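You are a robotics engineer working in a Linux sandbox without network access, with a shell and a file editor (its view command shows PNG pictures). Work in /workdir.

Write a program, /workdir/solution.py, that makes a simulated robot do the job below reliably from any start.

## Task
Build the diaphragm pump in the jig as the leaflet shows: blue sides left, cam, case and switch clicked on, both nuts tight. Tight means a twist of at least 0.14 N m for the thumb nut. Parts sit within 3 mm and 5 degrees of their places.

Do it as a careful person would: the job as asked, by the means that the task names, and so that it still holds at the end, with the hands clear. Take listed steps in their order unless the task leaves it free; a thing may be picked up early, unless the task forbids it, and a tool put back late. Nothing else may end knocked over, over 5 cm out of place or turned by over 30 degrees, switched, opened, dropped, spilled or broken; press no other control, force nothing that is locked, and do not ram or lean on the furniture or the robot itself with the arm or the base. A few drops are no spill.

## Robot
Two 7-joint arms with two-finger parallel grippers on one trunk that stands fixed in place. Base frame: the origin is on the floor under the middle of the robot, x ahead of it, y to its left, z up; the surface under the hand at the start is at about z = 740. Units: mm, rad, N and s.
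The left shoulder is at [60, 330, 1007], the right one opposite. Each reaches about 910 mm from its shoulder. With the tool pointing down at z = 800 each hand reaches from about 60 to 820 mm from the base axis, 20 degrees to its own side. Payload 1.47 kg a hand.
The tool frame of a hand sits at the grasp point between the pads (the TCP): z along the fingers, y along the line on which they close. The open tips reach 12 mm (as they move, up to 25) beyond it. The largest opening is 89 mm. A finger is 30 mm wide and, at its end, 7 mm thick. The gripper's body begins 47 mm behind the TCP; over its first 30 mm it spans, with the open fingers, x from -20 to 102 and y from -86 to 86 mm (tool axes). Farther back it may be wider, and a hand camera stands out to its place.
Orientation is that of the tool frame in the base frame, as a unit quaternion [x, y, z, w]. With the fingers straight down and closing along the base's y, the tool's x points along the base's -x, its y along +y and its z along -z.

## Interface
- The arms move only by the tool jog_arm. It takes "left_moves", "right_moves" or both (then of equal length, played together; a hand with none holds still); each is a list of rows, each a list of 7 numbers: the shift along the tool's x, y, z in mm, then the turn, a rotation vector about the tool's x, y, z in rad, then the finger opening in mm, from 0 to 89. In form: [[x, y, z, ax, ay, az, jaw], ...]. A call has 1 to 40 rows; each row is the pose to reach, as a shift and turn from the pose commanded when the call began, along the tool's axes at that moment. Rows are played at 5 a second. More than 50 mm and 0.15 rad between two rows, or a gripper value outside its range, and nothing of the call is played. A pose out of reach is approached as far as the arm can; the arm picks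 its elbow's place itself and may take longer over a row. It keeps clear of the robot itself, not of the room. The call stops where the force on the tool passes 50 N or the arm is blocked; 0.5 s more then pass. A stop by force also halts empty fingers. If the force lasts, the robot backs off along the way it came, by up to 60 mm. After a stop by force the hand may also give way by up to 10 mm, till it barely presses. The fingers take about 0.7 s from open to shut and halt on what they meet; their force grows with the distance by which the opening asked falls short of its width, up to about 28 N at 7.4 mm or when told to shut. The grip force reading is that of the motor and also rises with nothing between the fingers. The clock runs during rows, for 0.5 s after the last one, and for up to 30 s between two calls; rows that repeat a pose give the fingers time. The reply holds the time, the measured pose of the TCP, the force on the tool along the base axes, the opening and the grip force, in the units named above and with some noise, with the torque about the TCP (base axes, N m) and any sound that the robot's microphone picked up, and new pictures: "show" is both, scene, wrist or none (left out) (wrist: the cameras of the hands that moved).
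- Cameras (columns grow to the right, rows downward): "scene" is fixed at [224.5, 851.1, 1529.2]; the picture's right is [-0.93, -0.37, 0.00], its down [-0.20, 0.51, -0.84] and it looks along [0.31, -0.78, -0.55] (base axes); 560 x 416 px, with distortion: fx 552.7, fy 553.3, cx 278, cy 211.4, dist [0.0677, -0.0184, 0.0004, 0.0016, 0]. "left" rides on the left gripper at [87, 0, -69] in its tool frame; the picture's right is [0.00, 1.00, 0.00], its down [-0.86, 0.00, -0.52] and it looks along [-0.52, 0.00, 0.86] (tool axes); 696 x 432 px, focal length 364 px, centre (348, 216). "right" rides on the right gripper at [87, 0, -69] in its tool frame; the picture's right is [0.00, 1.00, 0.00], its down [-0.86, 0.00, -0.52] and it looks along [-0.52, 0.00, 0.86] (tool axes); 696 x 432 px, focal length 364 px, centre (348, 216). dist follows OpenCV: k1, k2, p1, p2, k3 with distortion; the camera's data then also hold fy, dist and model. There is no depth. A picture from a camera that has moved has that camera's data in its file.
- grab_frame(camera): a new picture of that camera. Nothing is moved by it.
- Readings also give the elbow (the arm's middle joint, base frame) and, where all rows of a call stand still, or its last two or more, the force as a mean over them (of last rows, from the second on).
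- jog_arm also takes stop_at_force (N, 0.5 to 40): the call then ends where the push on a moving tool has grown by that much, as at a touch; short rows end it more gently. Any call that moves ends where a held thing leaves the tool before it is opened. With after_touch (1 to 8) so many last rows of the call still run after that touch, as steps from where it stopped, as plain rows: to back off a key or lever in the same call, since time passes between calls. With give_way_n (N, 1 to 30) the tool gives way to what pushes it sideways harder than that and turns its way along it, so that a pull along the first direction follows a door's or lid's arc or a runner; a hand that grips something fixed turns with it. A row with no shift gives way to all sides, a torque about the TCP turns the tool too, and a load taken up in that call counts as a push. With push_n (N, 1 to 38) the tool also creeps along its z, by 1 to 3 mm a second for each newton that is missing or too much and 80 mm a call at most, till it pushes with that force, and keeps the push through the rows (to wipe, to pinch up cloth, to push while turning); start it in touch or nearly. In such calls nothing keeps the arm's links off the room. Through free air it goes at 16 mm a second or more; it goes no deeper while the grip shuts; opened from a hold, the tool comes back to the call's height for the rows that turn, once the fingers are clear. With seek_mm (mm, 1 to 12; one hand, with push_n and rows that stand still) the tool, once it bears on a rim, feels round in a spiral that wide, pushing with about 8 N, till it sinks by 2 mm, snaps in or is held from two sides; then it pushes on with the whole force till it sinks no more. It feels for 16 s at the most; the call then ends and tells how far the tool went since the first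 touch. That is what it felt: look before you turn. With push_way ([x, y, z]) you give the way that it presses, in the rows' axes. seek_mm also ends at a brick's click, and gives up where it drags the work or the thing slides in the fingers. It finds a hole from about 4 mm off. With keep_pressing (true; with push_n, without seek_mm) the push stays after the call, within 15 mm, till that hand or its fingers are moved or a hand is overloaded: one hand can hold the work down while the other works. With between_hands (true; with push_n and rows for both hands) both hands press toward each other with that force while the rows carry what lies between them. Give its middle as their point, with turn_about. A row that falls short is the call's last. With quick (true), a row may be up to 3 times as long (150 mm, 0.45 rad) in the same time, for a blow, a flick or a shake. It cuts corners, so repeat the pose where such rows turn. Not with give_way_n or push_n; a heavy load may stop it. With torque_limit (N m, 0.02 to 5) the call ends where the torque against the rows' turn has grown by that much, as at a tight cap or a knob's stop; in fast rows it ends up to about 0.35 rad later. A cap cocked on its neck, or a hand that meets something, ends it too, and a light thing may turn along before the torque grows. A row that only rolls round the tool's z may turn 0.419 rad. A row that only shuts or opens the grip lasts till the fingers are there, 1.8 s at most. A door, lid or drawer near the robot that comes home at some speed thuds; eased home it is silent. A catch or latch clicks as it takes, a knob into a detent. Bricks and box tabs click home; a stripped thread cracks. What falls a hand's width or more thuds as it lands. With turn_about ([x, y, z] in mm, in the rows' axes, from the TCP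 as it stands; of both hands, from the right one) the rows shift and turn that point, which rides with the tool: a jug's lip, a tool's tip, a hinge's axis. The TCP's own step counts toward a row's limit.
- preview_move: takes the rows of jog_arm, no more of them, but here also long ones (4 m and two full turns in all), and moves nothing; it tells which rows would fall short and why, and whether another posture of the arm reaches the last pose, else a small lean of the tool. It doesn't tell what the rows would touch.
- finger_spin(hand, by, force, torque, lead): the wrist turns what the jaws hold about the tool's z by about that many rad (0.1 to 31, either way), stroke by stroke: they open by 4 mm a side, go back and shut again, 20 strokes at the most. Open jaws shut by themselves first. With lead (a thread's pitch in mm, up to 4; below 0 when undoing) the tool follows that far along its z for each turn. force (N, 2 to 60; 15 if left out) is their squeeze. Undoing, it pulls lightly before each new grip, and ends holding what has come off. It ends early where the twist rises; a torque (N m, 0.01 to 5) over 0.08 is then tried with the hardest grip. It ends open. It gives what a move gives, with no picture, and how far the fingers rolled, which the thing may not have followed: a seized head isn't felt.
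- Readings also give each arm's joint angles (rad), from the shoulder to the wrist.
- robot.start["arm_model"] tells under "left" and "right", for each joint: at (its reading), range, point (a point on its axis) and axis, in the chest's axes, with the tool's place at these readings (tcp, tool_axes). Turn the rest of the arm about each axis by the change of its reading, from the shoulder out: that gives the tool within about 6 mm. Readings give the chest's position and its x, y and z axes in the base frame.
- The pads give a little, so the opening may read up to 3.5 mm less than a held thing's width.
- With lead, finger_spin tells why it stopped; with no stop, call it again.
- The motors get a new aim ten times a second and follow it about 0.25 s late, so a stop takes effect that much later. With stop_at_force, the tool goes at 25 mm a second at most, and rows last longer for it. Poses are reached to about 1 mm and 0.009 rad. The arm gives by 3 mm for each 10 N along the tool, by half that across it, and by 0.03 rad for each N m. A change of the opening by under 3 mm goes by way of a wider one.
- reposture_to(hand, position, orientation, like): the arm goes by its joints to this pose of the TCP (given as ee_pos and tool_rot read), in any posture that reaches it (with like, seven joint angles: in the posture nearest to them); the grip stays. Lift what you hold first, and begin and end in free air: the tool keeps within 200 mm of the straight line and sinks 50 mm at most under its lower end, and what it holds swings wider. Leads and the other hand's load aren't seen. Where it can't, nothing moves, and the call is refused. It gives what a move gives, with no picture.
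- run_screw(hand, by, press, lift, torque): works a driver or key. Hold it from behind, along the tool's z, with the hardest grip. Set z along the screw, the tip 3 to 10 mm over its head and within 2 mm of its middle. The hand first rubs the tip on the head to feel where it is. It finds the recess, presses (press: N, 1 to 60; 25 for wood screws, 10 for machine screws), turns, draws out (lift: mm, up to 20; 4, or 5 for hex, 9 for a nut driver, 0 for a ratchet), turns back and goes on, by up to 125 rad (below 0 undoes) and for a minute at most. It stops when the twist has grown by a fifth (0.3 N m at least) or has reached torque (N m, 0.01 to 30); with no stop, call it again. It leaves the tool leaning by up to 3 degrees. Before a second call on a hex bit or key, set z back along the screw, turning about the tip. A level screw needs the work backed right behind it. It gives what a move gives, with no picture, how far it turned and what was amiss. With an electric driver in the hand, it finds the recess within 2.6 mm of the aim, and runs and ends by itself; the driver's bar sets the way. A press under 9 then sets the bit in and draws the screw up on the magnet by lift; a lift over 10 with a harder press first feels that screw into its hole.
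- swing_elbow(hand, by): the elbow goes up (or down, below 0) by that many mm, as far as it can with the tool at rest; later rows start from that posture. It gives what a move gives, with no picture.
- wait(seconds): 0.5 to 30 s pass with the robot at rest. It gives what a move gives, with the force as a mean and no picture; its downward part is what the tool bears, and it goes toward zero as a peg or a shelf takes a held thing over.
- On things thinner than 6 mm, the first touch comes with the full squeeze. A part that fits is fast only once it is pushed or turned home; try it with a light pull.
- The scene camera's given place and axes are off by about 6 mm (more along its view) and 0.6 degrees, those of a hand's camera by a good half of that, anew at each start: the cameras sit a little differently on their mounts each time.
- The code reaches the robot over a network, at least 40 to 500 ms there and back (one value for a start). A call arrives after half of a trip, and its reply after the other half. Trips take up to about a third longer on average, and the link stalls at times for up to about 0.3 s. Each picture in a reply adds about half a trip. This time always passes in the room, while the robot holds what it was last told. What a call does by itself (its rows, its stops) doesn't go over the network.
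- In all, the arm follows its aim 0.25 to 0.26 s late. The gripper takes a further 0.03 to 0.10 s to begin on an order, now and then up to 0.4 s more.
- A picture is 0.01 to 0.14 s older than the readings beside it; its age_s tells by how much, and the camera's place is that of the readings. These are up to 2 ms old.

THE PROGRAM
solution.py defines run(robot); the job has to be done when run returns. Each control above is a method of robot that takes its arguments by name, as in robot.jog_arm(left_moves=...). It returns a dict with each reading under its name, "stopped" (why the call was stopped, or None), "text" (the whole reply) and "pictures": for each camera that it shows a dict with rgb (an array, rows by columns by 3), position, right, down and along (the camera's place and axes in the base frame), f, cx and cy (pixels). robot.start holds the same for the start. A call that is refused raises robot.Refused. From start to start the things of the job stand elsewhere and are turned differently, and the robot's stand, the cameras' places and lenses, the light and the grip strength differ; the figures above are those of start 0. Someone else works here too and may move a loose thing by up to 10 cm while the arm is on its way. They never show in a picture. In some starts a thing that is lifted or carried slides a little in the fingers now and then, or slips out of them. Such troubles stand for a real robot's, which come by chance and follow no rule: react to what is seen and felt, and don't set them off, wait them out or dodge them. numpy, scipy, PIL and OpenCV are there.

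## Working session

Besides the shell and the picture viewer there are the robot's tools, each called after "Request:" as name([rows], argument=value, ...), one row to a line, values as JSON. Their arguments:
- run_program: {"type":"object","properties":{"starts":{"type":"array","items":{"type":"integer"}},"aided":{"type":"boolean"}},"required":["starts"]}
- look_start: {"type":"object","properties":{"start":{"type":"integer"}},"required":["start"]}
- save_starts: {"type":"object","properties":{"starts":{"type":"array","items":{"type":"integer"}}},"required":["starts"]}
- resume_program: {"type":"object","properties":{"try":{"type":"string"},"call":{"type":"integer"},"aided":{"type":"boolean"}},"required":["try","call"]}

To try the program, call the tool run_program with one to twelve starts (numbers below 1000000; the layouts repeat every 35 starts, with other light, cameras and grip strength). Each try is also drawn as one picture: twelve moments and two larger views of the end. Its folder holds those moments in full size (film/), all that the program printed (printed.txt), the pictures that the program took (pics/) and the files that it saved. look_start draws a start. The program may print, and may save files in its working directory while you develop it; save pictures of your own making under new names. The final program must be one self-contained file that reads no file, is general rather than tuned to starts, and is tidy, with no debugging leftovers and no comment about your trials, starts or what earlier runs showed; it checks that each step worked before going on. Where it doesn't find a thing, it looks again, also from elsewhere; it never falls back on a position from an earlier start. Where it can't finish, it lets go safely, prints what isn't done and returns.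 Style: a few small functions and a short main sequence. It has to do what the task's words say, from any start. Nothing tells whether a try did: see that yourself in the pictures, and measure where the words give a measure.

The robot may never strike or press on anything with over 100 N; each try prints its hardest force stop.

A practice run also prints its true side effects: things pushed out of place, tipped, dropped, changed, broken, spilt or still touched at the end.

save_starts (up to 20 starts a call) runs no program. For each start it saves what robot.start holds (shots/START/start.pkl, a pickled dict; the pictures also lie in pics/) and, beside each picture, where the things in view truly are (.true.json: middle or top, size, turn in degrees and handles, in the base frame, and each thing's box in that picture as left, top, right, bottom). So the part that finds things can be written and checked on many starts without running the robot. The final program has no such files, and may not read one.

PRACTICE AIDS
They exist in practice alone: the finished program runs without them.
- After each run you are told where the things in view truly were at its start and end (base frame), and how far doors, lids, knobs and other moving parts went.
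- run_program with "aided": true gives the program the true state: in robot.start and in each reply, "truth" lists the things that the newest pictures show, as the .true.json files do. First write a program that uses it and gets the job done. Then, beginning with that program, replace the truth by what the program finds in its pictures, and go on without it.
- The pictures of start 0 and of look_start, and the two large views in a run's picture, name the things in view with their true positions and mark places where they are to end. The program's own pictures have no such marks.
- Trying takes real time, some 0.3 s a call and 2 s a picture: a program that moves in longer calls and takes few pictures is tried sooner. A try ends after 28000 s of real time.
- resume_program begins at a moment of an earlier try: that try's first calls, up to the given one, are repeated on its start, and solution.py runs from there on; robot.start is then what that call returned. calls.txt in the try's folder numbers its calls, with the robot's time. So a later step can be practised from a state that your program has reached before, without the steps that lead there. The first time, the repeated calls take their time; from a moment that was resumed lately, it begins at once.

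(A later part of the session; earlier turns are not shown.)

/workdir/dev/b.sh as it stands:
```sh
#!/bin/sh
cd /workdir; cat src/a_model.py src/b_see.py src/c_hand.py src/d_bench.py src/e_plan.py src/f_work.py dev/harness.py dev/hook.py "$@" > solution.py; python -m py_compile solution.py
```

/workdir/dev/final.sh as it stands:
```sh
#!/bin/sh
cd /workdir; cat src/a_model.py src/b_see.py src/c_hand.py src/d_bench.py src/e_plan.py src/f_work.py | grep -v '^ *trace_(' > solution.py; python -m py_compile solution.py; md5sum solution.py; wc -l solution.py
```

```bash
cd /workdir; grep -v '^   view' runs/045_start121/log.txt | cut -c1-260 | head -120
```

```text
[3] calibrate right [659.65 -25.59 738.86   0.    -0.     0.  ] [ 0.11  1.52 -0.05  3.76  6.63 -1.67] 0.69
[3] calibrate left [660.23 -24.51 739.36   0.    -0.     0.  ] [-5.32 -2.64  5.68 -4.25 -7.7  -3.63] 0.7
[11] inspect [ 1.25  1.68  0.64 -0.18  0.18  3.5 ] 0.57
[11] pump [ -0.43   0.07   0.63   0.81  -1.   -10.15] 0.45
   #13 t1068 jog_arm right {'stop_at_force': 6} pos [658.7 -25.9 859. ] F [ 0.1 -0.3  0.8] T [ 0.   -0.05 -0.02] w 81.4 g 0.1 | 
[19] true up 71.0 [-1.3, 0.2, 1.4] [0.02, 0.06, 0.0]
   #20 t1077 jog_arm right {'push_n': 8} pos [658.9 -24.5 857.4] F [-0.7 -0.7  7.9] T [-0.14  0.2   0.02] w 71.0 g 28.3 | heard: snap
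[28] inspect [-0.   -0.42 -0.36  0.61 -1.4   0.71] 0.42
[28] pump [-0.06 -0.3  -0.3   1.09 -0.56  0.6 ] 0.45
== saved step10 at call 28
[28] plan thumb nut right [529.78 -97.47  -0.2 ] roll 1.44 lean 0.0 cost 1.15 goal False
[31] hover [ 0.33  0.45 -0.01  0.    0.   -0.  ] [0.71, 0.77]
   #32 t1100 jog_arm right {'stop_at_force': 6} pos [530.3 -97.1 785.3] F [-0.8  0.1  0.2] T [ 0.02  0.03 -0.01] w 35.5 g 0.0 | 
   #33 t1102 jog_arm right {'stop_at_force': 6} pos [530.5 -98.4 772.4] F [-0.1  0.3 -0.2] T [-0.01 -0.02 -0.01] w 35.5 g 0.1 | 
[40] taken [-0.63  0.02 -0.04  0.    0.   -0.  ] 0.62 21.7
[43] carried 0 0.97 21.7
   #48 t1120 jog_arm right {'stop_at_force': 4} pos [679.2 -43.9 889. ] F [0.4 0.  1.2] T [ 0.04  0.01 -0.01] w 21.7 g 27.7 | stopped in row 5 (right hand): the force on the tool changed by as much as was asked; the commanded pose now lies on the row's line, a
[48] gap [-0.85  0.09  4.86  0.    0.    0.  ] 0
[48] gap [-0.85  0.09  4.86  0.    0.    0.  ] 0
   #49 t1160 finger_spin right {'by': 13, 'lead': 0.8, 'force': 25, 'torque': 0.17} pos [678.9 -44.2 887.6] F [ 0.5 -1.1 -0.1] T [0.   0.04 0.02] w 32.3 g 0.1 | fingers rolled: 13.003 strokes: 5
   #52 t1211 finger_spin right {'by': 13, 'lead': 0.1, 'force': 25, 'torque': 0.17} pos [678.7 -43.7 886.3] F [0.8 0.5 0.2] T [ 0.01  0.02 -0.05] w 32.3 g 0.0 | fingers rolled: 13.003 strokes: 5
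   #58 t1271 finger_spin right {'by': 13, 'lead': 0.1, 'force': 25, 'torque': 0.17} pos [678.9 -45.1 886.9] F [-0.8  0.2  0. ] T [-0.02  0.05 -0.01] w 32.3 g 0.1 | fingers rolled: 11.816 strokes: 6 stopped: the twist at the wrist rose to the torque asked for
TWISTED right [0.175, 0.911, 0.51, 0.983, -0.41, 1.342, -2.157] [679.07 -44.16 892.76] 0.81 0.0
   #62 t1284 jog_arm right {'stop_at_force': 5} pos [679.8 -43.3 879.4] F [ 0.1  0.4 -0.4] T [ 0.   -0.01  0.  ] w 32.3 g 0.1 | 
   #64 t1290 jog_arm right {'torque_limit': 0.17} pos [678.7 -43.6 880.6] F [ 0.3  0.6 -2.6] T [0.01 0.03 0.09] w 21.0 g 27.8 | 
[65] stroke 0.17 [ 0.1   0.35 -1.64  0.   -0.    0.8 ] None
TWISTED right [0.175, 0.908, 0.503, 0.986, -0.401, 1.33, -2.164] [679.07 -44.16 892.76] 0.81 0.0
   #67 t1296 jog_arm right {'stop_at_force': 5} pos [679.3 -44.7 880.2] F [-0.8 -0.2  0.3] T [ 0.   -0.02 -0.01] w 31.4 g 0.0 | 
   #69 t1304 jog_arm right {'torque_limit': 0.17} pos [679.4 -45.  880.6] F [ 0.  -1.1  0.4] T [0.02 0.01 0.07] w 21.6 g 28.0 | 
[70] stroke 0.17 [-0.62 -0.66  0.16  0.    0.    0.8 ] None
TWISTED right [0.176, 0.901, 0.496, 0.997, -0.393, 1.325, -2.168] [679.07 -44.16 892.76] 0.81 0.0
   #72 t1310 jog_arm right {'stop_at_force': 5} pos [680.1 -43.3 881. ] F [0.6 0.4 0.1] T [0.   0.01 0.  ] w 31.5 g 0.1 | 
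   #74 t1317 jog_arm right {'torque_limit': 0.17} pos [679.  -43.3 880.8] F [-1.5 -0.4 -0.3] T [-0.01  0.03  0.08] w 21.8 g 27.8 | 
[75] stroke 0.17 [ 0.38  0.77 -0.04 -0.    0.    0.8 ] None
TWISTED right [0.178, 0.899, 0.487, 0.998, -0.386, 1.323, -2.169] [679.07 -44.16 892.76] 0.81 0.0
   #77 t1323 jog_arm right {'stop_at_force': 5} pos [680.1 -44.1 880.5] F [ 0.  -0.5 -0.3] T [0.   0.02 0.01] w 31.4 g 0.0 | 
   #79 t1329 jog_arm right {'torque_limit': 0.17} pos [679. -45. 880.] F [ 0.3 -0.1  0.1] T [-0.02 -0.02  0.12] w 21.5 g 28.1 | 
[80] stroke 0.17 [-0.28 -0.9   0.76 -0.   -0.    0.8 ] None
TWISTED right [0.185, 0.894, 0.478, 0.998, -0.382, 1.326, -2.171] [679.07 -44.16 892.76] 0.81 0.0
   #82 t1336 jog_arm right {'stop_at_force': 5} pos [678.4 -45.1 880.8] F [ 0.2  0.4 -0.1] T [ 0.01 -0.02  0.01] w 31.8 g 0.1 | 
   #84 t1342 jog_arm right {'torque_limit': 0.17} pos [679.2 -43.  880.9] F [-1.2 -0.7 -0.4] T [ 0.   -0.03  0.07] w 21.5 g 28.0 | 
[85] stroke 0.17 [ 0.3   1.13 -0.14  0.    0.    0.8 ] None
TWISTED right [0.169, 0.904, 0.513, 0.995, -0.41, 1.33, -2.159] [679.07 -44.16 892.76] 0.81 0.0
   #87 t1348 jog_arm right {'stop_at_force': 5} pos [678.6 -44.2 880.4] F [ 0.7  0.3 -0.3] T [0.   0.01 0.03] w 31.7 g 0.0 | 
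   #89 t1355 jog_arm right {'torque_limit': 0.17} pos [679.7 -43.4 881. ] F [-2.1 -1.7  0.3] T [-0.07  0.06  0.11] w 21.7 g 27.4 | 
[90] stroke 0.17 [-0.81  1.03 -0.34  0.    0.    0.8 ] None
TWISTED right [0.173, 0.906, 0.503, 0.99, -0.4, 1.332, -2.166] [679.07 -44.16 892.76] 0.81 0.0
   #92 t1361 jog_arm right {'stop_at_force': 5} pos [679.2 -44.9 879.9] F [-0.1  0.  -0.5] T [ 0.01 -0.03 -0.01] w 32.0 g 0.0 | 
   #94 t1370 jog_arm right {'torque_limit': 0.17} pos [679.3 -43.8 880.7] F [-0.5 -1.2  0.7] T [0.03 0.01 0.11] w 22.0 g 28.1 | 
[95] stroke 0.17 [-0.09  0.42  0.06 -0.    0.    0.8 ] None
TWISTED right [0.185, 0.909, 0.49, 0.981, -0.394, 1.333, -2.162] [679.07 -44.16 892.76] 0.81 0.0
   #97 t1376 jog_arm right {'stop_at_force': 5} pos [678.2 -43.2 879.6] F [1.  1.1 0.4] T [ 0.01  0.01 -0.02] w 31.9 g 0.1 | 
   #99 t1382 jog_arm right {'torque_limit': 0.17} pos [679.  -44.5 880.7] F [ 1.8  0.4 -1.2] T [ 0.01 -0.03  0.17] w 21.9 g 27.7 | 
[100] stroke 0.17 [ 0.36 -0.08  0.16 -0.   -0.    0.8 ] None
TWISTED right [0.178, 0.897, 0.487, 1.0, -0.386, 1.319, -2.166] [679.07 -44.16 892.76] 0.81 0.0
   #102 t1389 jog_arm right {'stop_at_force': 5} pos [679.6 -44.5 880.5] F [0.7 0.7 0.1] T [-0.02 -0.04  0.01] w 32.1 g 0.1 | 
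   #104 t1392 jog_arm right {'torque_limit': 0.17} pos [680.  -44.  880.8] F [ 1.1 -0.4  0.5] T [ 0.03 -0.06 -0.05] w 21.5 g 27.2 | stopped in row 3 (right hand): the torque grew by the amount asked
[105] stroke 0.17 [-0.81  0.49 -0.04  0.    0.01  0.  ] stopped in row 3 (right hand): the torque grew by the amount asked; the commanded pose is now the measured one
TWISTED right [0.183, 0.899, 0.483, 0.997, -0.387, 1.323, -2.166] [679.07 -44.16 892.76] 0.81 0.0
   #107 t1396 jog_arm right {'stop_at_force': 5} pos [679.3 -45.3 880.8] F [-0.4  0.3  0. ] T [-0.02 -0.03  0.02] w 31.5 g 0.1 | 
   #109 t1402 jog_arm right {'torque_limit': 0.255} pos [678.6 -44.5 880.6] F [ 1.9  0.4 -0.2] T [ 0.04 -0.05  0.13] w 22.1 g 28.7 | 
[110] stroke 0.26 [ 0.31 -0.49  0.26  0.    0.    0.8 ] None
TWISTED right [0.183, 0.894, 0.478, 1.004, -0.379, 1.316, -2.166] [679.07 -44.16 892.76] 0.81 0.0
   #112 t1409 jog_arm right {'stop_at_force': 5} pos [678.7 -44.4 881.3] F [-0.2  0.2 -0.8] T [-0.04  0.    0.02] w 32.0 g 0.2 | 
   #114 t1415 jog_arm right {'torque_limit': 0.255} pos [679.2 -44.4 881.1] F [-0.7 -0.9  0.9] T [-0.03  0.    0.17] w 22.1 g 28.2 | 
[115] stroke 0.26 [-0.21 -0.18 -0.34 -0.    0.    0.8 ] None
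TWISTED right [0.199, 0.911, 0.468, 0.967, -0.375, 1.342, -2.176] [679.07 -44.16 892.76] 0.81 0.0
   #117 t1422 jog_arm right {'stop_at_force': 5} pos [680.3 -45.5 880.7] F [ 0.3 -0.9  0.8] T [ 0.01 -0.01  0.01] w 32.1 g 0.0 | 
   #119 t1428 jog_arm right {'torque_limit': 0.255} pos [678.2 -43.6 880.8] F [1.3 2.  0.1] T [ 0.04 -0.03  0.2 ] w 22.1 g 28.0 | 
[120] stroke 0.26 [ 0.53 -0.47  0.16 -0.01  0.    0.8 ] None
[130] inspect [-0.54 -0.27 -0.37  1.16  0.23  0.6 ] 0.51
[130] pump [ 0.03 -0.28 -0.57  0.75 -0.85 -0.89] 0.42
== done thumb nut, cpu 2
== saved step11 at call 130
[130] plan pressure switch right [533.09 -36.16  -0.2 ] roll 1.54 lean 0.0 cost 0.91 goal False
[133] hover [-0.67  0.34 -0.   -0.   -0.    0.  ] [0.96, 0.88]
   #134 t1461 jog_arm right {'stop_at_force': 6} pos [533.2 -36.1 793.7] F [-0.8 -0.9  0.9] T [-0.04  0.    0.01] w 34.9 g 0.0 | 
   #135 t1463 jog_arm right {'stop_at_force': 6} pos [533.  -35.3 771.3] F [ 0.5 -0.4 -0.8] T [ 0.   -0.01 -0.01] w 34.9 g 0.0 | 
[138] taken [-0.49  0.41 -0.02  0.    0.   -0.  ] 1.0 21.8
[141] carried 0 0.83 21.8
   #146 t1476 jog_arm right {'stop_at_force': 4} pos [661.6 -25.3 889.9] F [-0.4  0.4 -0.4] T [0.02 0.   0.03] w 21.8 g 28.1 | stopped in row 3 (right hand): the force on the tool changed by as much as was asked; the commanded pose now lies on the row's line, 
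[146] gap [ 0.74  0.06  6.48  0.   -0.    0.  ] 0
   #147 t1477 jog_arm right {'push_n': 7} pos [660.9 -25.9 883.4] F [-2.6 -0.8  5.6] T [-0.07  0.15 -0.01] w 21.8 g 27.9 | heard: snap
[147] gap [-0.04 -0.58 -0.02  0.    0.    0.  ] 1
[155] inspect [-0.09 -1.    0.12  0.74 -0.05 -0.89] 0.56
[155] pump [-0.07 -0.28 -0.44  1.3  -0.27  0.34] 0.44
== done pressure switch, cpu 2
PRINT []
```

```bash
cd /workdir; ls runs | tail -60 | tr '\n' ' '; for r in $(ls -d runs/03[3-9]_* runs/040_* | head -8); do echo "== $r"; grep -E 'finger_spin|torque_limit' $r/log.txt | sed -E "s/pos \[[^]]*\]//; s/F \[[^]]*\]//; s/jog_arm//; s/'force': 25, 'torque': 0.17//" | cut -c1-200; done
```

```text
033_start101 033_start102 033_start103 033_start104 033_start105 033_start106 033_start107 033_start108 033_start109 033_start110 033_start111 034_start42 034_start43 034_start44 034_start45 034_start46 034_start47 034_start48 034_start49 034_start50 034_start51 034_start52 034_start53 035_start36 035_start37 035_start39 035_start43 036_start42 036_start44 036_start45 036_start46 036_start47 036_start48 036_start50 036_start51 036_start52 036_start53 036_start55 036_start62 037_start53 038_start55 039_start62 040_start51 041_start112 041_start113 041_start114 041_start115 041_start116 041_start117 041_start118 041_start119 041_start120 041_start121 041_start122 041_start123 042_start121 043_start112 043_start121 044_start118 045_start121 == runs/033_start100
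   #490 t1126 finger_spin left {'by': 13, 'lead': 0.8, }   T [ 0.   -0.04 -0.02] w 32.2 g 0.1 | fingers rolled: 13.003 strokes: 5
   #496 t1181 finger_spin left {'by': 13, 'lead': 0.1, }   T [0.01 0.01 0.  ] w 32.2 g 0.1 | fingers rolled: 13.003 strokes: 5
   #502 t1244 finger_spin left {'by': 13, 'lead': 0.1, }   T [-0.02 -0.03  0.03] w 32.2 g 0.0 | fingers rolled: 11.903 strokes: 6 stopped: the twist at the wrist rose to the torque asked for
   #507 t1260  left {'torque_limit': 0.17}   T [-0.03 -0.04  0.21] w 22.0 g 27.8 | 
   #512 t1271  left {'torque_limit': 0.17}   T [ 0.    0.08 -0.01] w 21.2 g 28.0 | stopped in row 7 (left hand): the torque grew by the amount asked
   #517 t1284  left {'torque_limit': 0.255}   T [-0.01 -0.01  0.28] w 21.8 g 27.7 | 
   #522 t1299  left {'torque_limit': 0.255}   T [-0.04 -0.01  0.17] w 21.1 g 27.8 | 
   #527 t1313  left {'torque_limit': 0.255}   T [0.02 0.   0.16] w 21.2 g 27.6 | 
   #554 t1414 finger_spin left {'by': 13, 'lead': 0.8, }   T [ 0.03 -0.01 -0.01] w 33.8 g 0.1 | fingers rolled: 13.003 strokes: 5
   #560 t1469 finger_spin left {'by': 13, 'lead': 0.1, }   T [-0.01  0.01  0.03] w 32.4 g 0.0 | fingers rolled: 13.003 strokes: 5
   #566 t1531 finger_spin left {'by': 13, 'lead': 0.1, }   T [ 0.03  0.01 -0.02] w 32.4 g 0.0 | fingers rolled: 11.449 strokes: 6 stopped: the twist at the wrist rose to the torque asked for
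   #571 t1546  left {'torque_limit': 0.17}   T [ 0.02 -0.02  0.12] w 21.9 g 28.0 | 
   #576 t1561  left {'torque_limit': 0.17}   T [ 0.04 -0.03  0.16] w 21.9 g 27.3 | 
   #581 t1574  left {'torque_limit': 0.17}   T [-0.03  0.05  0.13] w 22.1 g 28.2 | 
   #586 t1588  left {'torque_limit': 0.17}   T [ 0.03 -0.01  0.15] w 22.0 g 27.8 | 
   #591 t1604  left {'torque_limit': 0.17}   T [ 0.03 -0.01  0.16] w 21.9 g 27.8 | 
   #596 t1617  left {'torque_limit': 0.17}   T [ 0.01 -0.03  0.2 ] w 21.5 g 28.0 | 
   #601 t1631  left {'torque_limit': 0.17}   T [-0.01  0.    0.18] w 21.7 g 27.4 | 
   #606 t1642  left {'torque_limit': 0.17}   T [-0.02 -0.07 -0.03] w 21.4 g 28.0 | stopped in row 6 (left hand): the torque grew by the amount asked
   #611 t1656  left {'torque_limit': 0.255}   T [-0.04  0.09  0.26] w 21.4 g 28.2 | 
   #616 t1670  left {'torque_limit': 0.255}   T [ 0.02 -0.01  0.25] w 21.5 g 28.5 | 
   #621 t1684  left {'torque_limit': 0.255}   T [-0.05 -0.03  0.22] w 21.8 g 27.6 | 
== runs/033_start101
   #346 t705 finger_spin left {'by': 13, 'lead': 0.8, }   T [ 0.01 -0.01  0.  ] w 32.9 g 0.1 | fingers rolled: 13.003 strokes: 5
   #352 t757 finger_spin left {'by': 13, 'lead': 0.1, }   T [-0.01  0.02  0.01] w 32.9 g 0.1 | fingers rolled: 13.003 strokes: 5
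   #358 t817 finger_spin left {'by': 13, 'lead': 0.1, }   T [-0.03  0.01 -0.03] w 32.8 g 0.1 | fingers rolled: 12.182 strokes: 6 stopped: the twist at the wrist rose to the torque asked for
   #363 t833  left {'torque_limit': 0.17}   T [-0.01  0.    0.2 ] w 22.2 g 27.4 | 
   #368 t845  left {'torque_limit': 0.17}   T [0.03 0.03 0.24] w 21.8 g 27.8 | 
   #373 t858  left {'torque_limit': 0.17}   T [ 0.01 -0.02  0.25] w 21.3 g 27.9 | 
   #378 t870  left {'torque_limit': 0.17}   T [-0.02  0.01  0.27] w 21.7 g 28.1 | 
   #383 t882  left {'torque_limit': 0.17}   T [-0.02 -0.03  0.26] w 21.5 g 28.0 | 
   #388 t895  left {'torque_limit': 0.17}   T [-0.01  0.01  0.22] w 21.3 g 28.3 | 
   #393 t908  left {'torque_limit': 0.17}   T [0.07 0.05 0.14] w 21.7 g 27.5 | 
   #398 t921  left {'torque_limit': 0.17}   T [-0.01  0.03  0.21] w 21.0 g 27.7 | 
   #403 t934  left {'torque_limit': 0.17}   T [-0.01  0.    0.17] w 21.0 g 28.3 | 
   #408 t948  left {'torque_limit': 0.17}   T [0.03 0.   0.17] w 21.1 g 27.9 | 
   #413 t960  left {'torque_limit': 0.17}   T [0.07 0.04 0.12] w 21.2 g 28.2 | 
   #418 t972  left {'torque_limit': 0.17}   T [-0.06 -0.06  0.11] w 21.6 g 28.4 | 
   #423 t981  left {'torque_limit': 0.17}   T [-0.01  0.07 -0.05] w 22.0 g 28.8 | stopped in row 4 (left hand): the torque grew by the amount asked
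   #428 t994  left {'torque_limit': 0.255}   T [ 0.03 -0.02  0.1 ] w 21.4 g 27.9 | 
   #433 t1006  left {'torque_limit': 0.255}   T [0.01 0.03 0.07] w 21.6 g 28.5 | 
   #438 t1018  left {'torque_limit': 0.255}   T [0.02 0.01 0.06] w 21.6 g 27.7 | 
   #467 t1116 finger_spin left {'by': 13, 'lead': 0.8, }   T [-0.03  0.    0.02] w 33.5 g 0.0 | fingers rolled: 13.003 strokes: 5
   #473 t1169 finger_spin left {'by': 13, 'lead': 0.1, }   T [ 0.03 -0.01  0.02] w 32.4 g 0.0 | fingers rolled: 13.003 strokes: 5
   #476 t1227 finger_spin left {'by': 13, 'lead': 0.1, }   T [-0.01 -0.02  0.01] w 32.4 g 0.0 | fingers rolled: 11.903 strokes: 6 stopped: the twist at the wrist rose to the torque asked for
   #481 t1243  left {'torque_limit': 0.17}   T [-0.02 -0.04  0.05] w 21.4 g 27.8 | 
   #486 t1257  left {'torque_limit': 0.17}   T [ 0.02 -0.01  0.09] w 21.5 g 27.8 | 
   #491 t1270  left {'torque_limit': 0.17}   T [-0.03 -0.01  0.1 ] w 22.0 g 27.9 | 
   #496 t1282  left {'torque_limit': 0.17}   T [0.01 0.06 0.13] w 22.0 g 28.1 | 
   #501 t1295  left {'torque_limit': 0.17}   T [-0.01 -0.02  0.14] w 21.9 g 28.4 | 
   #506 t1304  left {'torque_limit': 0.17}   T [ 0.1  -0.05 -0.06] w 21.4 g 27.7 | stopped in row 3 (left hand): the torque grew by the amount asked
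   #511 t1315  left {'torque_limit': 0.255}   T [ 0.   -0.01  0.14] w 22.0 g 27.6 | 
   #516 t1327  left {'torque_limit': 0.255}   T [ 0.01 -0.03  0.15] w 21.8 g 28.0 | 
   #521 t1340  left {'torque_limit': 0.255}   T [0.04 0.   0.16] w 21.9 g 28.0 | 
== runs/033_start102
   #360 t766 finger_spin left {'by': 13, 'lead': 0.8, }   T [-0.01  0.04  0.03] w 32.4 g 0.1 | fingers rolled: 13.003 strokes: 5
   #366 t818 finger_spin left {'by': 13, 'lead': 0.1, }   T [ 0.01  0.   -0.04] w 32.4 g 0.0 | fingers rolled: 13.003 strokes: 5
   #372 t879 finger_spin left {'by': 13, 'lead': 0.1, }   T [-0.01 -0.02 -0.03] w 32.6 g 0.1 | fingers rolled: 12.078 strokes: 6 stopped: the twist at the wrist rose to the torque asked for
   #377 t897  left {'torque_limit': 0.17}   T [0.01 0.   0.17] w 21.3 g 25.9 | 
   #382 t910  left {'torque_limit': 0.17}   T [ 0.06 -0.02  0.15] w 21.0 g 25.7 | 
   #387 t922  left {'torque_limit': 0.17}   T [0.01 0.   0.13] w 21.5 g 25.9 | 
   #392 t935  left {'torque_limit': 0.17}   T [ 0.01 -0.04  0.13] w 20.9 g 25.7 | 
   #397 t948  left {'torque_limit': 0.17}   T [ 0.06 -0.02  0.08] w 21.2 g 26.0 | 
   #402 t960  left {'torque_limit': 0.17}   T [ 0.03 -0.03  0.02] w 21.8 g 26.1 | 
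   #407 t972  left {'torque_limit': 0.17}   T [ 0.09 -0.03  0.02] w 21.6 g 25.6 | stopped in row 12 (left hand): the torque grew by the amount asked
   #412 t984  left {'torque_limit': 0.255}   T [0.   0.   0.01] w 21.6 g 26.3 | 
   #417 t997  left {'torque_limit': 0.255}   T [ 0.05 -0.01  0.06] w 21.5 g 25.9 | 
   #422 t1011  left {'torque_limit': 0.255}   T [ 0.   -0.05  0.06] w 21.2 g 25.6 | 
   #448 t1100 finger_spin right {'by': 13, 'lead': 0.8, }   T [-0.02  0.   -0.01] w 32.3 g 0.1 | fingers rolled: 13.003 strokes: 5
   #452 t1153 finger_spin right {'by': 13, 'lead': 0.1, }   T [ 0.   -0.01 -0.02] w 32.3 g 0.0 | fingers rolled: 13.003 strokes: 5
   #455 t1209 finger_spin right {'by': 13, 'lead': 0.1, }   T [0.03 0.   0.01] w 32.3 g 0.2 | fingers rolled: 11.816 strokes: 6 stopped: the twist at the wrist rose to the torque asked for
   #461 t1228  right {'torque_limit': 0.17}   T [0.02 0.02 0.02] w 21.7 g 26.0 | stopped in row 15 (right hand): the torque grew by the amount asked
   #466 t1241  right {'torque_limit': 0.255}   T [-0.06  0.03  0.18] w 21.9 g 26.1 | 
   #471 t1254  right {'torque_limit': 0.255}   T [-0.03  0.02  0.21] w 21.5 g 25.5 | 
   #476 t1266  right {'torque_limit': 0.255}   T [0.02 0.01 0.21] w 22.0 g 25.6 | 
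== runs/033_start103
   #377 t800 finger_spin right {'by': 13, 'lead': 0.8, }   T [ 0.   -0.01  0.  ] w 32.5 g 0.1 | fingers rolled: 13.003 strokes: 5
   #382 t853 finger_spin right {'by': 13, 'lead': 0.1, }   T [ 0.01  0.   -0.02] w 32.5 g 0.1 | fingers rolled: 13.003 strokes: 5
   #387 t914 finger_spin right {'by': 13, 'lead': 0.1, }   T [-0.03  0.01 -0.03] w 32.5 g 0.1 | fingers rolled: 11.816 strokes: 6 stopped: the twist at the wrist rose to the torque asked for
   #393 t933  right {'torque_limit': 0.17}   T [ 0.05 -0.01  0.24] w 21.7 g 27.7 | 
   #398 t946  right {'torque_limit': 0.17}   T [0.   0.   0.19] w 21.7 g 28.4 | 
   #403 t959  right {'torque_limit': 0.17}   T [ 0.   -0.04  0.19] w 21.3 g 28.0 | 
   #408 t971  right {'torque_limit': 0.17}   T [-0.02 -0.01  0.14] w 21.2 g 28.2 | 
   #413 t982  right {'torque_limit': 0.17}   T [ 0.04  0.   -0.03] w 21.7 g 28.1 | stopped in row 10 (right hand): the torque grew by the amount asked
   #418 t994  right {'torque_limit': 0.255}   T [-0.01  0.02  0.15] w 21.1 g 28.5 | 
   #423 t1006  right {'torque_limit': 0.255}   T [ 0.03 -0.02  0.09] w 21.1 g 27.5 | 
   #428 t1019  right {'torque_limit': 0.255}   T [-0.03  0.01  0.07] w 21.0 g 28.4 | 
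   #456 t1106 finger_spin right {'by': 13, 'lead': 0.8, }   T [-0.02  0.04 -0.01] w 32.8 g 0.1 | fingers rolled: 13.003 strokes: 5
   #459 t1156 finger_spin right {'by': 13, 'lead': 0.1, }   T [ 0.    0.03 -0.01] w 32.6 g 0.2 | fingers rolled: 13.003 strokes: 5
   #462 t1214 finger_spin right {'by': 13, 'lead': 0.1, }   T [-0.03  0.   -0.04] w 32.6 g 0.1 | fingers rolled: 11.816 strokes: 6 stopped: the twist at the wrist rose to the torque asked for
   #468 t1230  right {'torque_limit': 0.17}   T [ 0.   -0.05 -0.01] w 22.2 g 28.1 | stopped in row 4 (right hand): the torque grew by the amount asked
   #473 t1240  right {'torque_limit': 0.255}   T [0.06 0.01 0.15] w 21.9 g 28.0 | 
   #478 t1253  right {'torque_limit': 0.255}   T [-0.02  0.02  0.15] w 22.2 g 28.3 | 
   #483 t1265  right {'torque_limit': 0.255}   T [0.03 0.   0.19] w 22.0 g 28.5 | 
== runs/033_start104
   #458 t958 finger_spin left {'by': 13, 'lead': 0.8, }   T [-0.02  0.05  0.  ] w 32.6 g 0.1 | fingers rolled: 13.003 strokes: 5
   #464 t1012 finger_spin left {'by': 13, 'lead': 0.1, }   T [0.01 0.02 0.01] w 32.6 g 0.0 | fingers rolled: 13.003 strokes: 5
   #468 t1072 finger_spin left {'by': 13, 'lead': 0.1, }   T [-0.02  0.01  0.02] w 32.6 g 0.0 | fingers rolled: 11.903 strokes: 6 stopped: the twist at the wrist rose to the torque asked for
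   #473 t1088  left {'torque_limit': 0.17}   T [0.07 0.02 0.2 ] w 21.4 g 28.0 | 
   #478 t1102  left {'torque_limit': 0.17}   T [0.   0.03 0.12] w 21.5 g 28.1 | 
   #483 t1112  left {'torque_limit': 0.17}   T [ 0.01  0.02 -0.01] w 21.4 g 27.6 | stopped in row 7 (left hand): the torque grew by the amount asked
   #488 t1125  left {'torque_limit': 0.255}   T [ 0.01 -0.05  0.22] w 21.6 g 27.3 | 
   #493 t1138  left {'torque_limit': 0.255}   T [ 0.01 -0.01  0.18] w 21.4 g 28.2 | 
   #498 t1151  left {'torque_limit': 0.255}   T [ 0.01 -0.03  0.14] w 21.8 g 28.2 | 
   #548 t1274 finger_spin left {'by': 13, 'lead': 0.8, }   T [ 0.02  0.02 -0.04] w 33.5 g 0.0 | fingers rolled: 13.003 strokes: 5
   #551 t1324 finger_spin left {'by': 13, 'lead': 0.1, }   T [-0.04 -0.03  0.04] w 32.2 g 0.0 | fingers rolled: 13.003 strokes: 5
   #553 t1380 finger_spin left {'by': 13, 'lead': 0.1, }   T [-0.01  0.04 -0.02] w 32.2 g 0.0 | fingers rolled: 11.903 strokes: 6 stopped: the twist at the wrist rose to the torque asked for
   #558 t1395  left {'torque_limit': 0.17}   T [-0.04  0.01  0.16] w 21.2 g 27.7 | 
   #563 t1409  left {'torque_limit': 0.17}   T [-0.03  0.03  0.11] w 21.1 g 27.6 | 
   #568 t1422  left {'torque_limit': 0.17}   T [-0.04  0.01  0.16] w 21.2 g 27.9 | 
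   #573 t1433  left {'torque_limit': 0.17}   T [-0.01 -0.01  0.  ] w 21.2 g 27.7 | stopped in row 9 (left hand): the torque grew by the amount asked
   #578 t1445  left {'torque_limit': 0.255}   T [0.   0.04 0.12] w 21.2 g 28.2 | 
   #583 t1458  left {'torque_limit': 0.255}   T [-0.01  0.    0.1 ] w 21.3 g 27.9 | 
   #588 t1471  left {'torque_limit': 0.255}   T [0.03 0.02 0.06] w 21.6 g 28.1 | 
== runs/033_start105
   #357 t739 finger_spin right {'by': 13, 'lead': 0.8, }   T [ 0.   -0.01  0.03] w 32.5 g 0.1 | fingers rolled: 13.003 strokes: 5
   #363 t794 finger_spin right {'by': 13, 'lead': 0.1, }   T [0.   0.01 0.01] w 32.5 g 0.0 | fingers rolled: 13.003 strokes: 5
   #366 t853 finger_spin right {'by': 13, 'lead': 0.1, }   T [ 0.01  0.02 -0.03] w 32.5 g 0.0 | fingers rolled: 11.816 strokes: 6 stopped: the twist at the wrist rose to the torque asked for
   #372 t869  right {'torque_limit': 0.17}   T [-0.02  0.14 -0.01] w 21.2 g 27.5 | stopped in row 5 (right hand): the torque grew by the amount asked
   #377 t882  right {'torque_limit': 0.255}   T [ 0.05 -0.09  0.12] w 21.5 g 28.0 | 
   #382 t895  right {'torque_limit': 0.255}   T [ 0.05 -0.04  0.05] w 21.8 g 27.3 | 
   #387 t907  right {'torque_limit': 0.255}   T [ 0.08 -0.06  0.08] w 21.9 g 27.6 | 
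   #416 t996 finger_spin right {'by': 13, 'lead': 0.8, }   T [0.   0.01 0.  ] w 32.5 g 0.1 | fingers rolled: 13.003 strokes: 5
   #421 t1049 finger_spin right {'by': 13, 'lead': 0.1, }   T [0.01 0.01 0.02] w 32.5 g 0.0 | fingers rolled: 13.003 strokes: 5
   #426 t1110 finger_spin right {'by': 13, 'lead': 0.1, }   T [ 0.03 -0.04  0.02] w 32.5 g 0.1 | fingers rolled: 11.816 strokes: 6 stopped: the twist at the wrist rose to the torque asked for
   #432 t1128  right {'torque_limit': 0.17}   T [-0.02  0.06  0.22] w 21.6 g 27.9 | 
   #437 t1141  right {'torque_limit': 0.17}   T [-0.03  0.04  0.18] w 21.6 g 27.6 | 
   #442 t1154  right {'torque_limit': 0.17}   T [0.06 0.04 0.19] w 21.2 g 27.8 | 
   #447 t1167  right {'torque_limit': 0.17}   T [-0.01  0.01  0.15] w 21.5 g 28.1 | 
   #452 t1179  right {'torque_limit': 0.17}   T [-0.09  0.08  0.21] w 21.3 g 27.8 | 
   #457 t1192  right {'torque_limit': 0.17}   T [-0.03  0.01  0.09] w 21.2 g 28.0 | 
   #462 t1203  right {'torque_limit': 0.17}   T [-0.01 -0.07 -0.02] w 21.0 g 28.1 | stopped in row 10 (right hand): the torque grew by the amount asked
   #467 t1214  right {'torque_limit': 0.255}   T [-0.02  0.07  0.1 ] w 21.5 g 28.1 | 
   #472 t1226  right {'torque_limit': 0.255}   T [ 0.06 -0.01 -0.02] w 21.7 g 27.7 | stopped in row 12 (right hand): the torque grew by the amount asked
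   #477 t1238  right {'torque_limit': 0.255}   T [ 0.01 -0.03  0.09] w 21.5 g 27.9 | 
== runs/033_start106
   #503 t1084 finger_spin left {'by': 13, 'lead': 0.8, }   T [ 0.04  0.01 -0.03] w 32.8 g 0.0 | fingers rolled: 13.003 strokes: 6
   #508 t1137 finger_spin left {'by': 13, 'lead': 0.1, }   T [0.   0.01 0.02] w 32.8 g 0.1 | fingers rolled: 13.003 strokes: 6
   #514 t1198 finger_spin left {'by': 13, 'lead': 0.1, }   T [0.03 0.02 0.  ] w 32.6 g 0.1 | fingers rolled: 11.781 strokes: 6 stopped: the twist at the wrist rose to the torque asked for
   #519 t1207  left {'torque_limit': 0.17}   T [-0.02  0.04 -0.04] w 21.0 g 27.9 | stopped in row 7 (left hand): the torque grew by the amount asked
   #524 t1218  left {'torque_limit': 0.255}   T [-0.01 -0.04  0.1 ] w 21.7 g 28.5 | 
   #529 t1232  left {'torque_limit': 0.255}   T [-0.01 -0.05  0.05] w 21.6 g 27.8 | 
   #534 t1244  left {'torque_limit': 0.255}   T [ 0.05 -0.03  0.04] w 21.4 g 27.5 | 
   #566 t1344 finger_spin left {'by': 13, 'lead': 0.8, }   T [-0.02  0.04  0.  ] w 33.6 g 0.1 | fingers rolled: 13.003 strokes: 6
   #571 t1399 finger_spin left {'by': 13, 'lead': 0.1, }   T [-0.04 -0.02  0.01] w 32.8 g 0.1 | fingers rolled: 13.003 strokes: 5
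   #577 t1461 finger_spin left {'by': 13, 'lead': 0.1, }   T [-0.02 -0.02  0.04] w 32.8 g 0.0 | fingers rolled: 11.694 strokes: 6 stopped: the twist at the wrist rose to the torque asked for
   #582 t1470  left {'torque_limit': 0.17}   T [ 0.02 -0.06 -0.02] w 21.8 g 28.2 | stopped in row 5 (left hand): the torque grew by the amount asked
   #587 t1481  left {'torque_limit': 0.255}   T [-0.01  0.    0.16] w 21.2 g 28.1 | 
   #592 t1493  left {'torque_limit': 0.255}   T [-0.07  0.    0.  ] w 21.6 g 27.7 | stopped in row 11 (left hand): the torque grew by the amount asked
   #597 t1505  left {'torque_limit': 0.255}   T [-0.03  0.01  0.11] w 21.3 g 28.0 | 
== runs/033_start107
   #360 t901 finger_spin left {'by': 13, 'lead': 0.8, }   T [-0.02 -0.02  0.02] w 33.4 g 0.0 | fingers rolled: 13.003 strokes: 5
   #366 t956 finger_spin left {'by': 13, 'lead': 0.1, }   T [-0.01  0.03  0.02] w 32.6 g 0.0 | fingers rolled: 13.003 strokes: 5
   #371 t1018 finger_spin left {'by': 13, 'lead': 0.1, }   T [ 0.   -0.01  0.03] w 32.6 g 0.1 | fingers rolled: 12.06 strokes: 6 stopped: the twist at the wrist rose to the torque asked for
   #376 t1035  left {'torque_limit': 0.17}   T [0.03 0.01 0.15] w 21.4 g 28.0 | 
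   #381 t1049  left {'torque_limit': 0.17}   T [ 0.04 -0.06  0.12] w 21.3 g 27.8 | 
   #386 t1063  left {'torque_limit': 0.17}   T [ 0.07 -0.06  0.14] w 21.1 g 27.5 | 
   #391 t1080  left {'torque_limit': 0.17}   T [ 0.03 -0.07  0.12] w 20.9 g 27.4 | 
   #396 t1095  left {'torque_limit': 0.17}   T [-0.04 -0.05  0.1 ] w 21.2 g 27.7 | 
   #401 t1109  left {'torque_limit': 0.17}   T [ 0.04 -0.08  0.02] w 21.4 g 27.9 | 
   #406 t1123  left {'torque_limit': 0.17}   T [0.02 0.03 0.03] w 21.6 g 28.4 | 
   #411 t1137  left {'torque_limit': 0.17}   T [-0.02  0.01 -0.03] w 21.6 g 27.6 | 
   #416 t1151  left {'torque_limit': 0.17}   T [-0.01  0.    0.02] w 21.8 g 28.0 | 
   #421 t1165  left {'torque_limit': 0.17}   T [0.02 0.   0.06] w 21.6 g 28.6 | 
   #426 t1180  left {'torque_limit': 0.17}   T [ 0.1  -0.02  0.03] w 21.8 g 28.2 | 
   #431 t1194  left {'torque_limit': 0.17}   T [ 0.07 -0.03  0.03] w 21.8 g 27.8 | 
   #436 t1207  left {'torque_limit': 0.17}   T [-0.02  0.    0.03] w 21.7 g 27.8 | stopped in row 14 (left hand): the torque grew by the amount asked
   #441 t1221  left {'torque_limit': 0.255}   T [ 0.03 -0.1   0.08] w 22.1 g 28.5 | 
   #446 t1236  left {'torque_limit': 0.255}   T [ 0.07 -0.06  0.06] w 22.1 g 27.8 | 
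   #451 t1251  left {'torque_limit': 0.255}   T [ 0.05 -0.07  0.09] w 21.9 g 28.1 | 
   #476 t1352 finger_spin left {'by': 13, 'lead': 0.8, }   T [-0.03  0.01 -0.01] w 32.6 g 0.1 | fingers rolled: 13.003 strokes: 5
   #482 t1407 finger_spin left {'by': 13, 'lead': 0.1, }   T [0.02 0.   0.  ] w 32.6 g 0.1 | fingers rolled: 13.003 strokes: 5
   #488 t1472 finger_spin left {'by': 13, 'lead': 0.1, }   T [ 0.02  0.01 -0.02] w 33.5 g 0.1 | fingers rolled: 12.078 strokes: 6 stopped: the twist at the wrist rose to the torque asked for
   #493 t1489  left {'torque_limit': 0.17}   T [-0.1   0.08  0.07] w 21.5 g 27.8 | 
   #498 t1503  left {'torque_limit': 0.17}   T [-0.03  0.02  0.06] w 21.6 g 27.9 | 
   #503 t1518  left {'torque_limit': 0.17}   T [-0.05  0.06  0.07] w 21.9 g 27.5 | 
   #508 t1532  left {'torque_limit': 0.17}   T [0.   0.02 0.11] w 22.1 g 28.0 | 
   #513 t1547  left {'torque_limit': 0.17}   T [-0.02  0.    0.09] w 22.2 g 28.2 | 
   #518 t1561  left {'torque_limit': 0.17}   T [-0.02  0.16  0.1 ] w 21.9 g 27.7 | 
   #523 t1576  left {'torque_limit': 0.17}   T [-0.03  0.    0.14] w 21.9 g 28.0 | 
   #528 t1590  left {'torque_limit': 0.17}   T [-0.04  0.01  0.11] w 22.1 g 27.8 | 
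   #533 t1605  left {'torque_limit': 0.17}   T [-0.04  0.11  0.19] w 22.1 g 27.9 | 
   #538 t1620  left {'torque_limit': 0.17}   T [-0.05 -0.01  0.16] w 21.9 g 28.1 | 
   #543 t1631  left {'torque_limit': 0.17}   T [ 0.03 -0.08 -0.02] w 21.3 g 28.0 | stopped in row 4 (left hand): the torque grew by the amount asked
   #548 t1643  left {'torque_limit': 0.255}   T [ 0.02 -0.03  0.17] w 22.1 g 27.8 | 
   #553 t1658  left {'torque_limit': 0.255}   T [-0.02  0.08  0.18] w 21.7 g 28.1 | 
   #558 t1669  left {'torque_limit': 0.255}   T [0.   0.01 0.02] w 21.7 g 27.5 | stopped in row 7 (left hand): the torque grew by the amount asked
```

```bash
cd /workdir; sh dev/final.sh; awk 'length>120' solution.py; sh dev/b.sh; cat dev/sm.sh
```

```text
6213e1ac356b3cb07f4eb8aa9ddce2d0  solution.py
1569 solution.py
        fits = [fit(views, lines, self.pump @ lid.seat @ pose(yaw=yaw), doubt(lid.kind, 1.5, 1.5, 0.02), reaches=reaches)
#!/bin/sh
# summary of a batch: sm.sh RUN
for d in /workdir/runs/$1_*; do echo "$(basename $d): done $(grep -c '== done' $d/log.txt)"; grep -n -E 'PRINT|TRUTH|Error|FAILED|pop|thud|crack' $d/log.txt | cut -c1-${2:-170}; done
```

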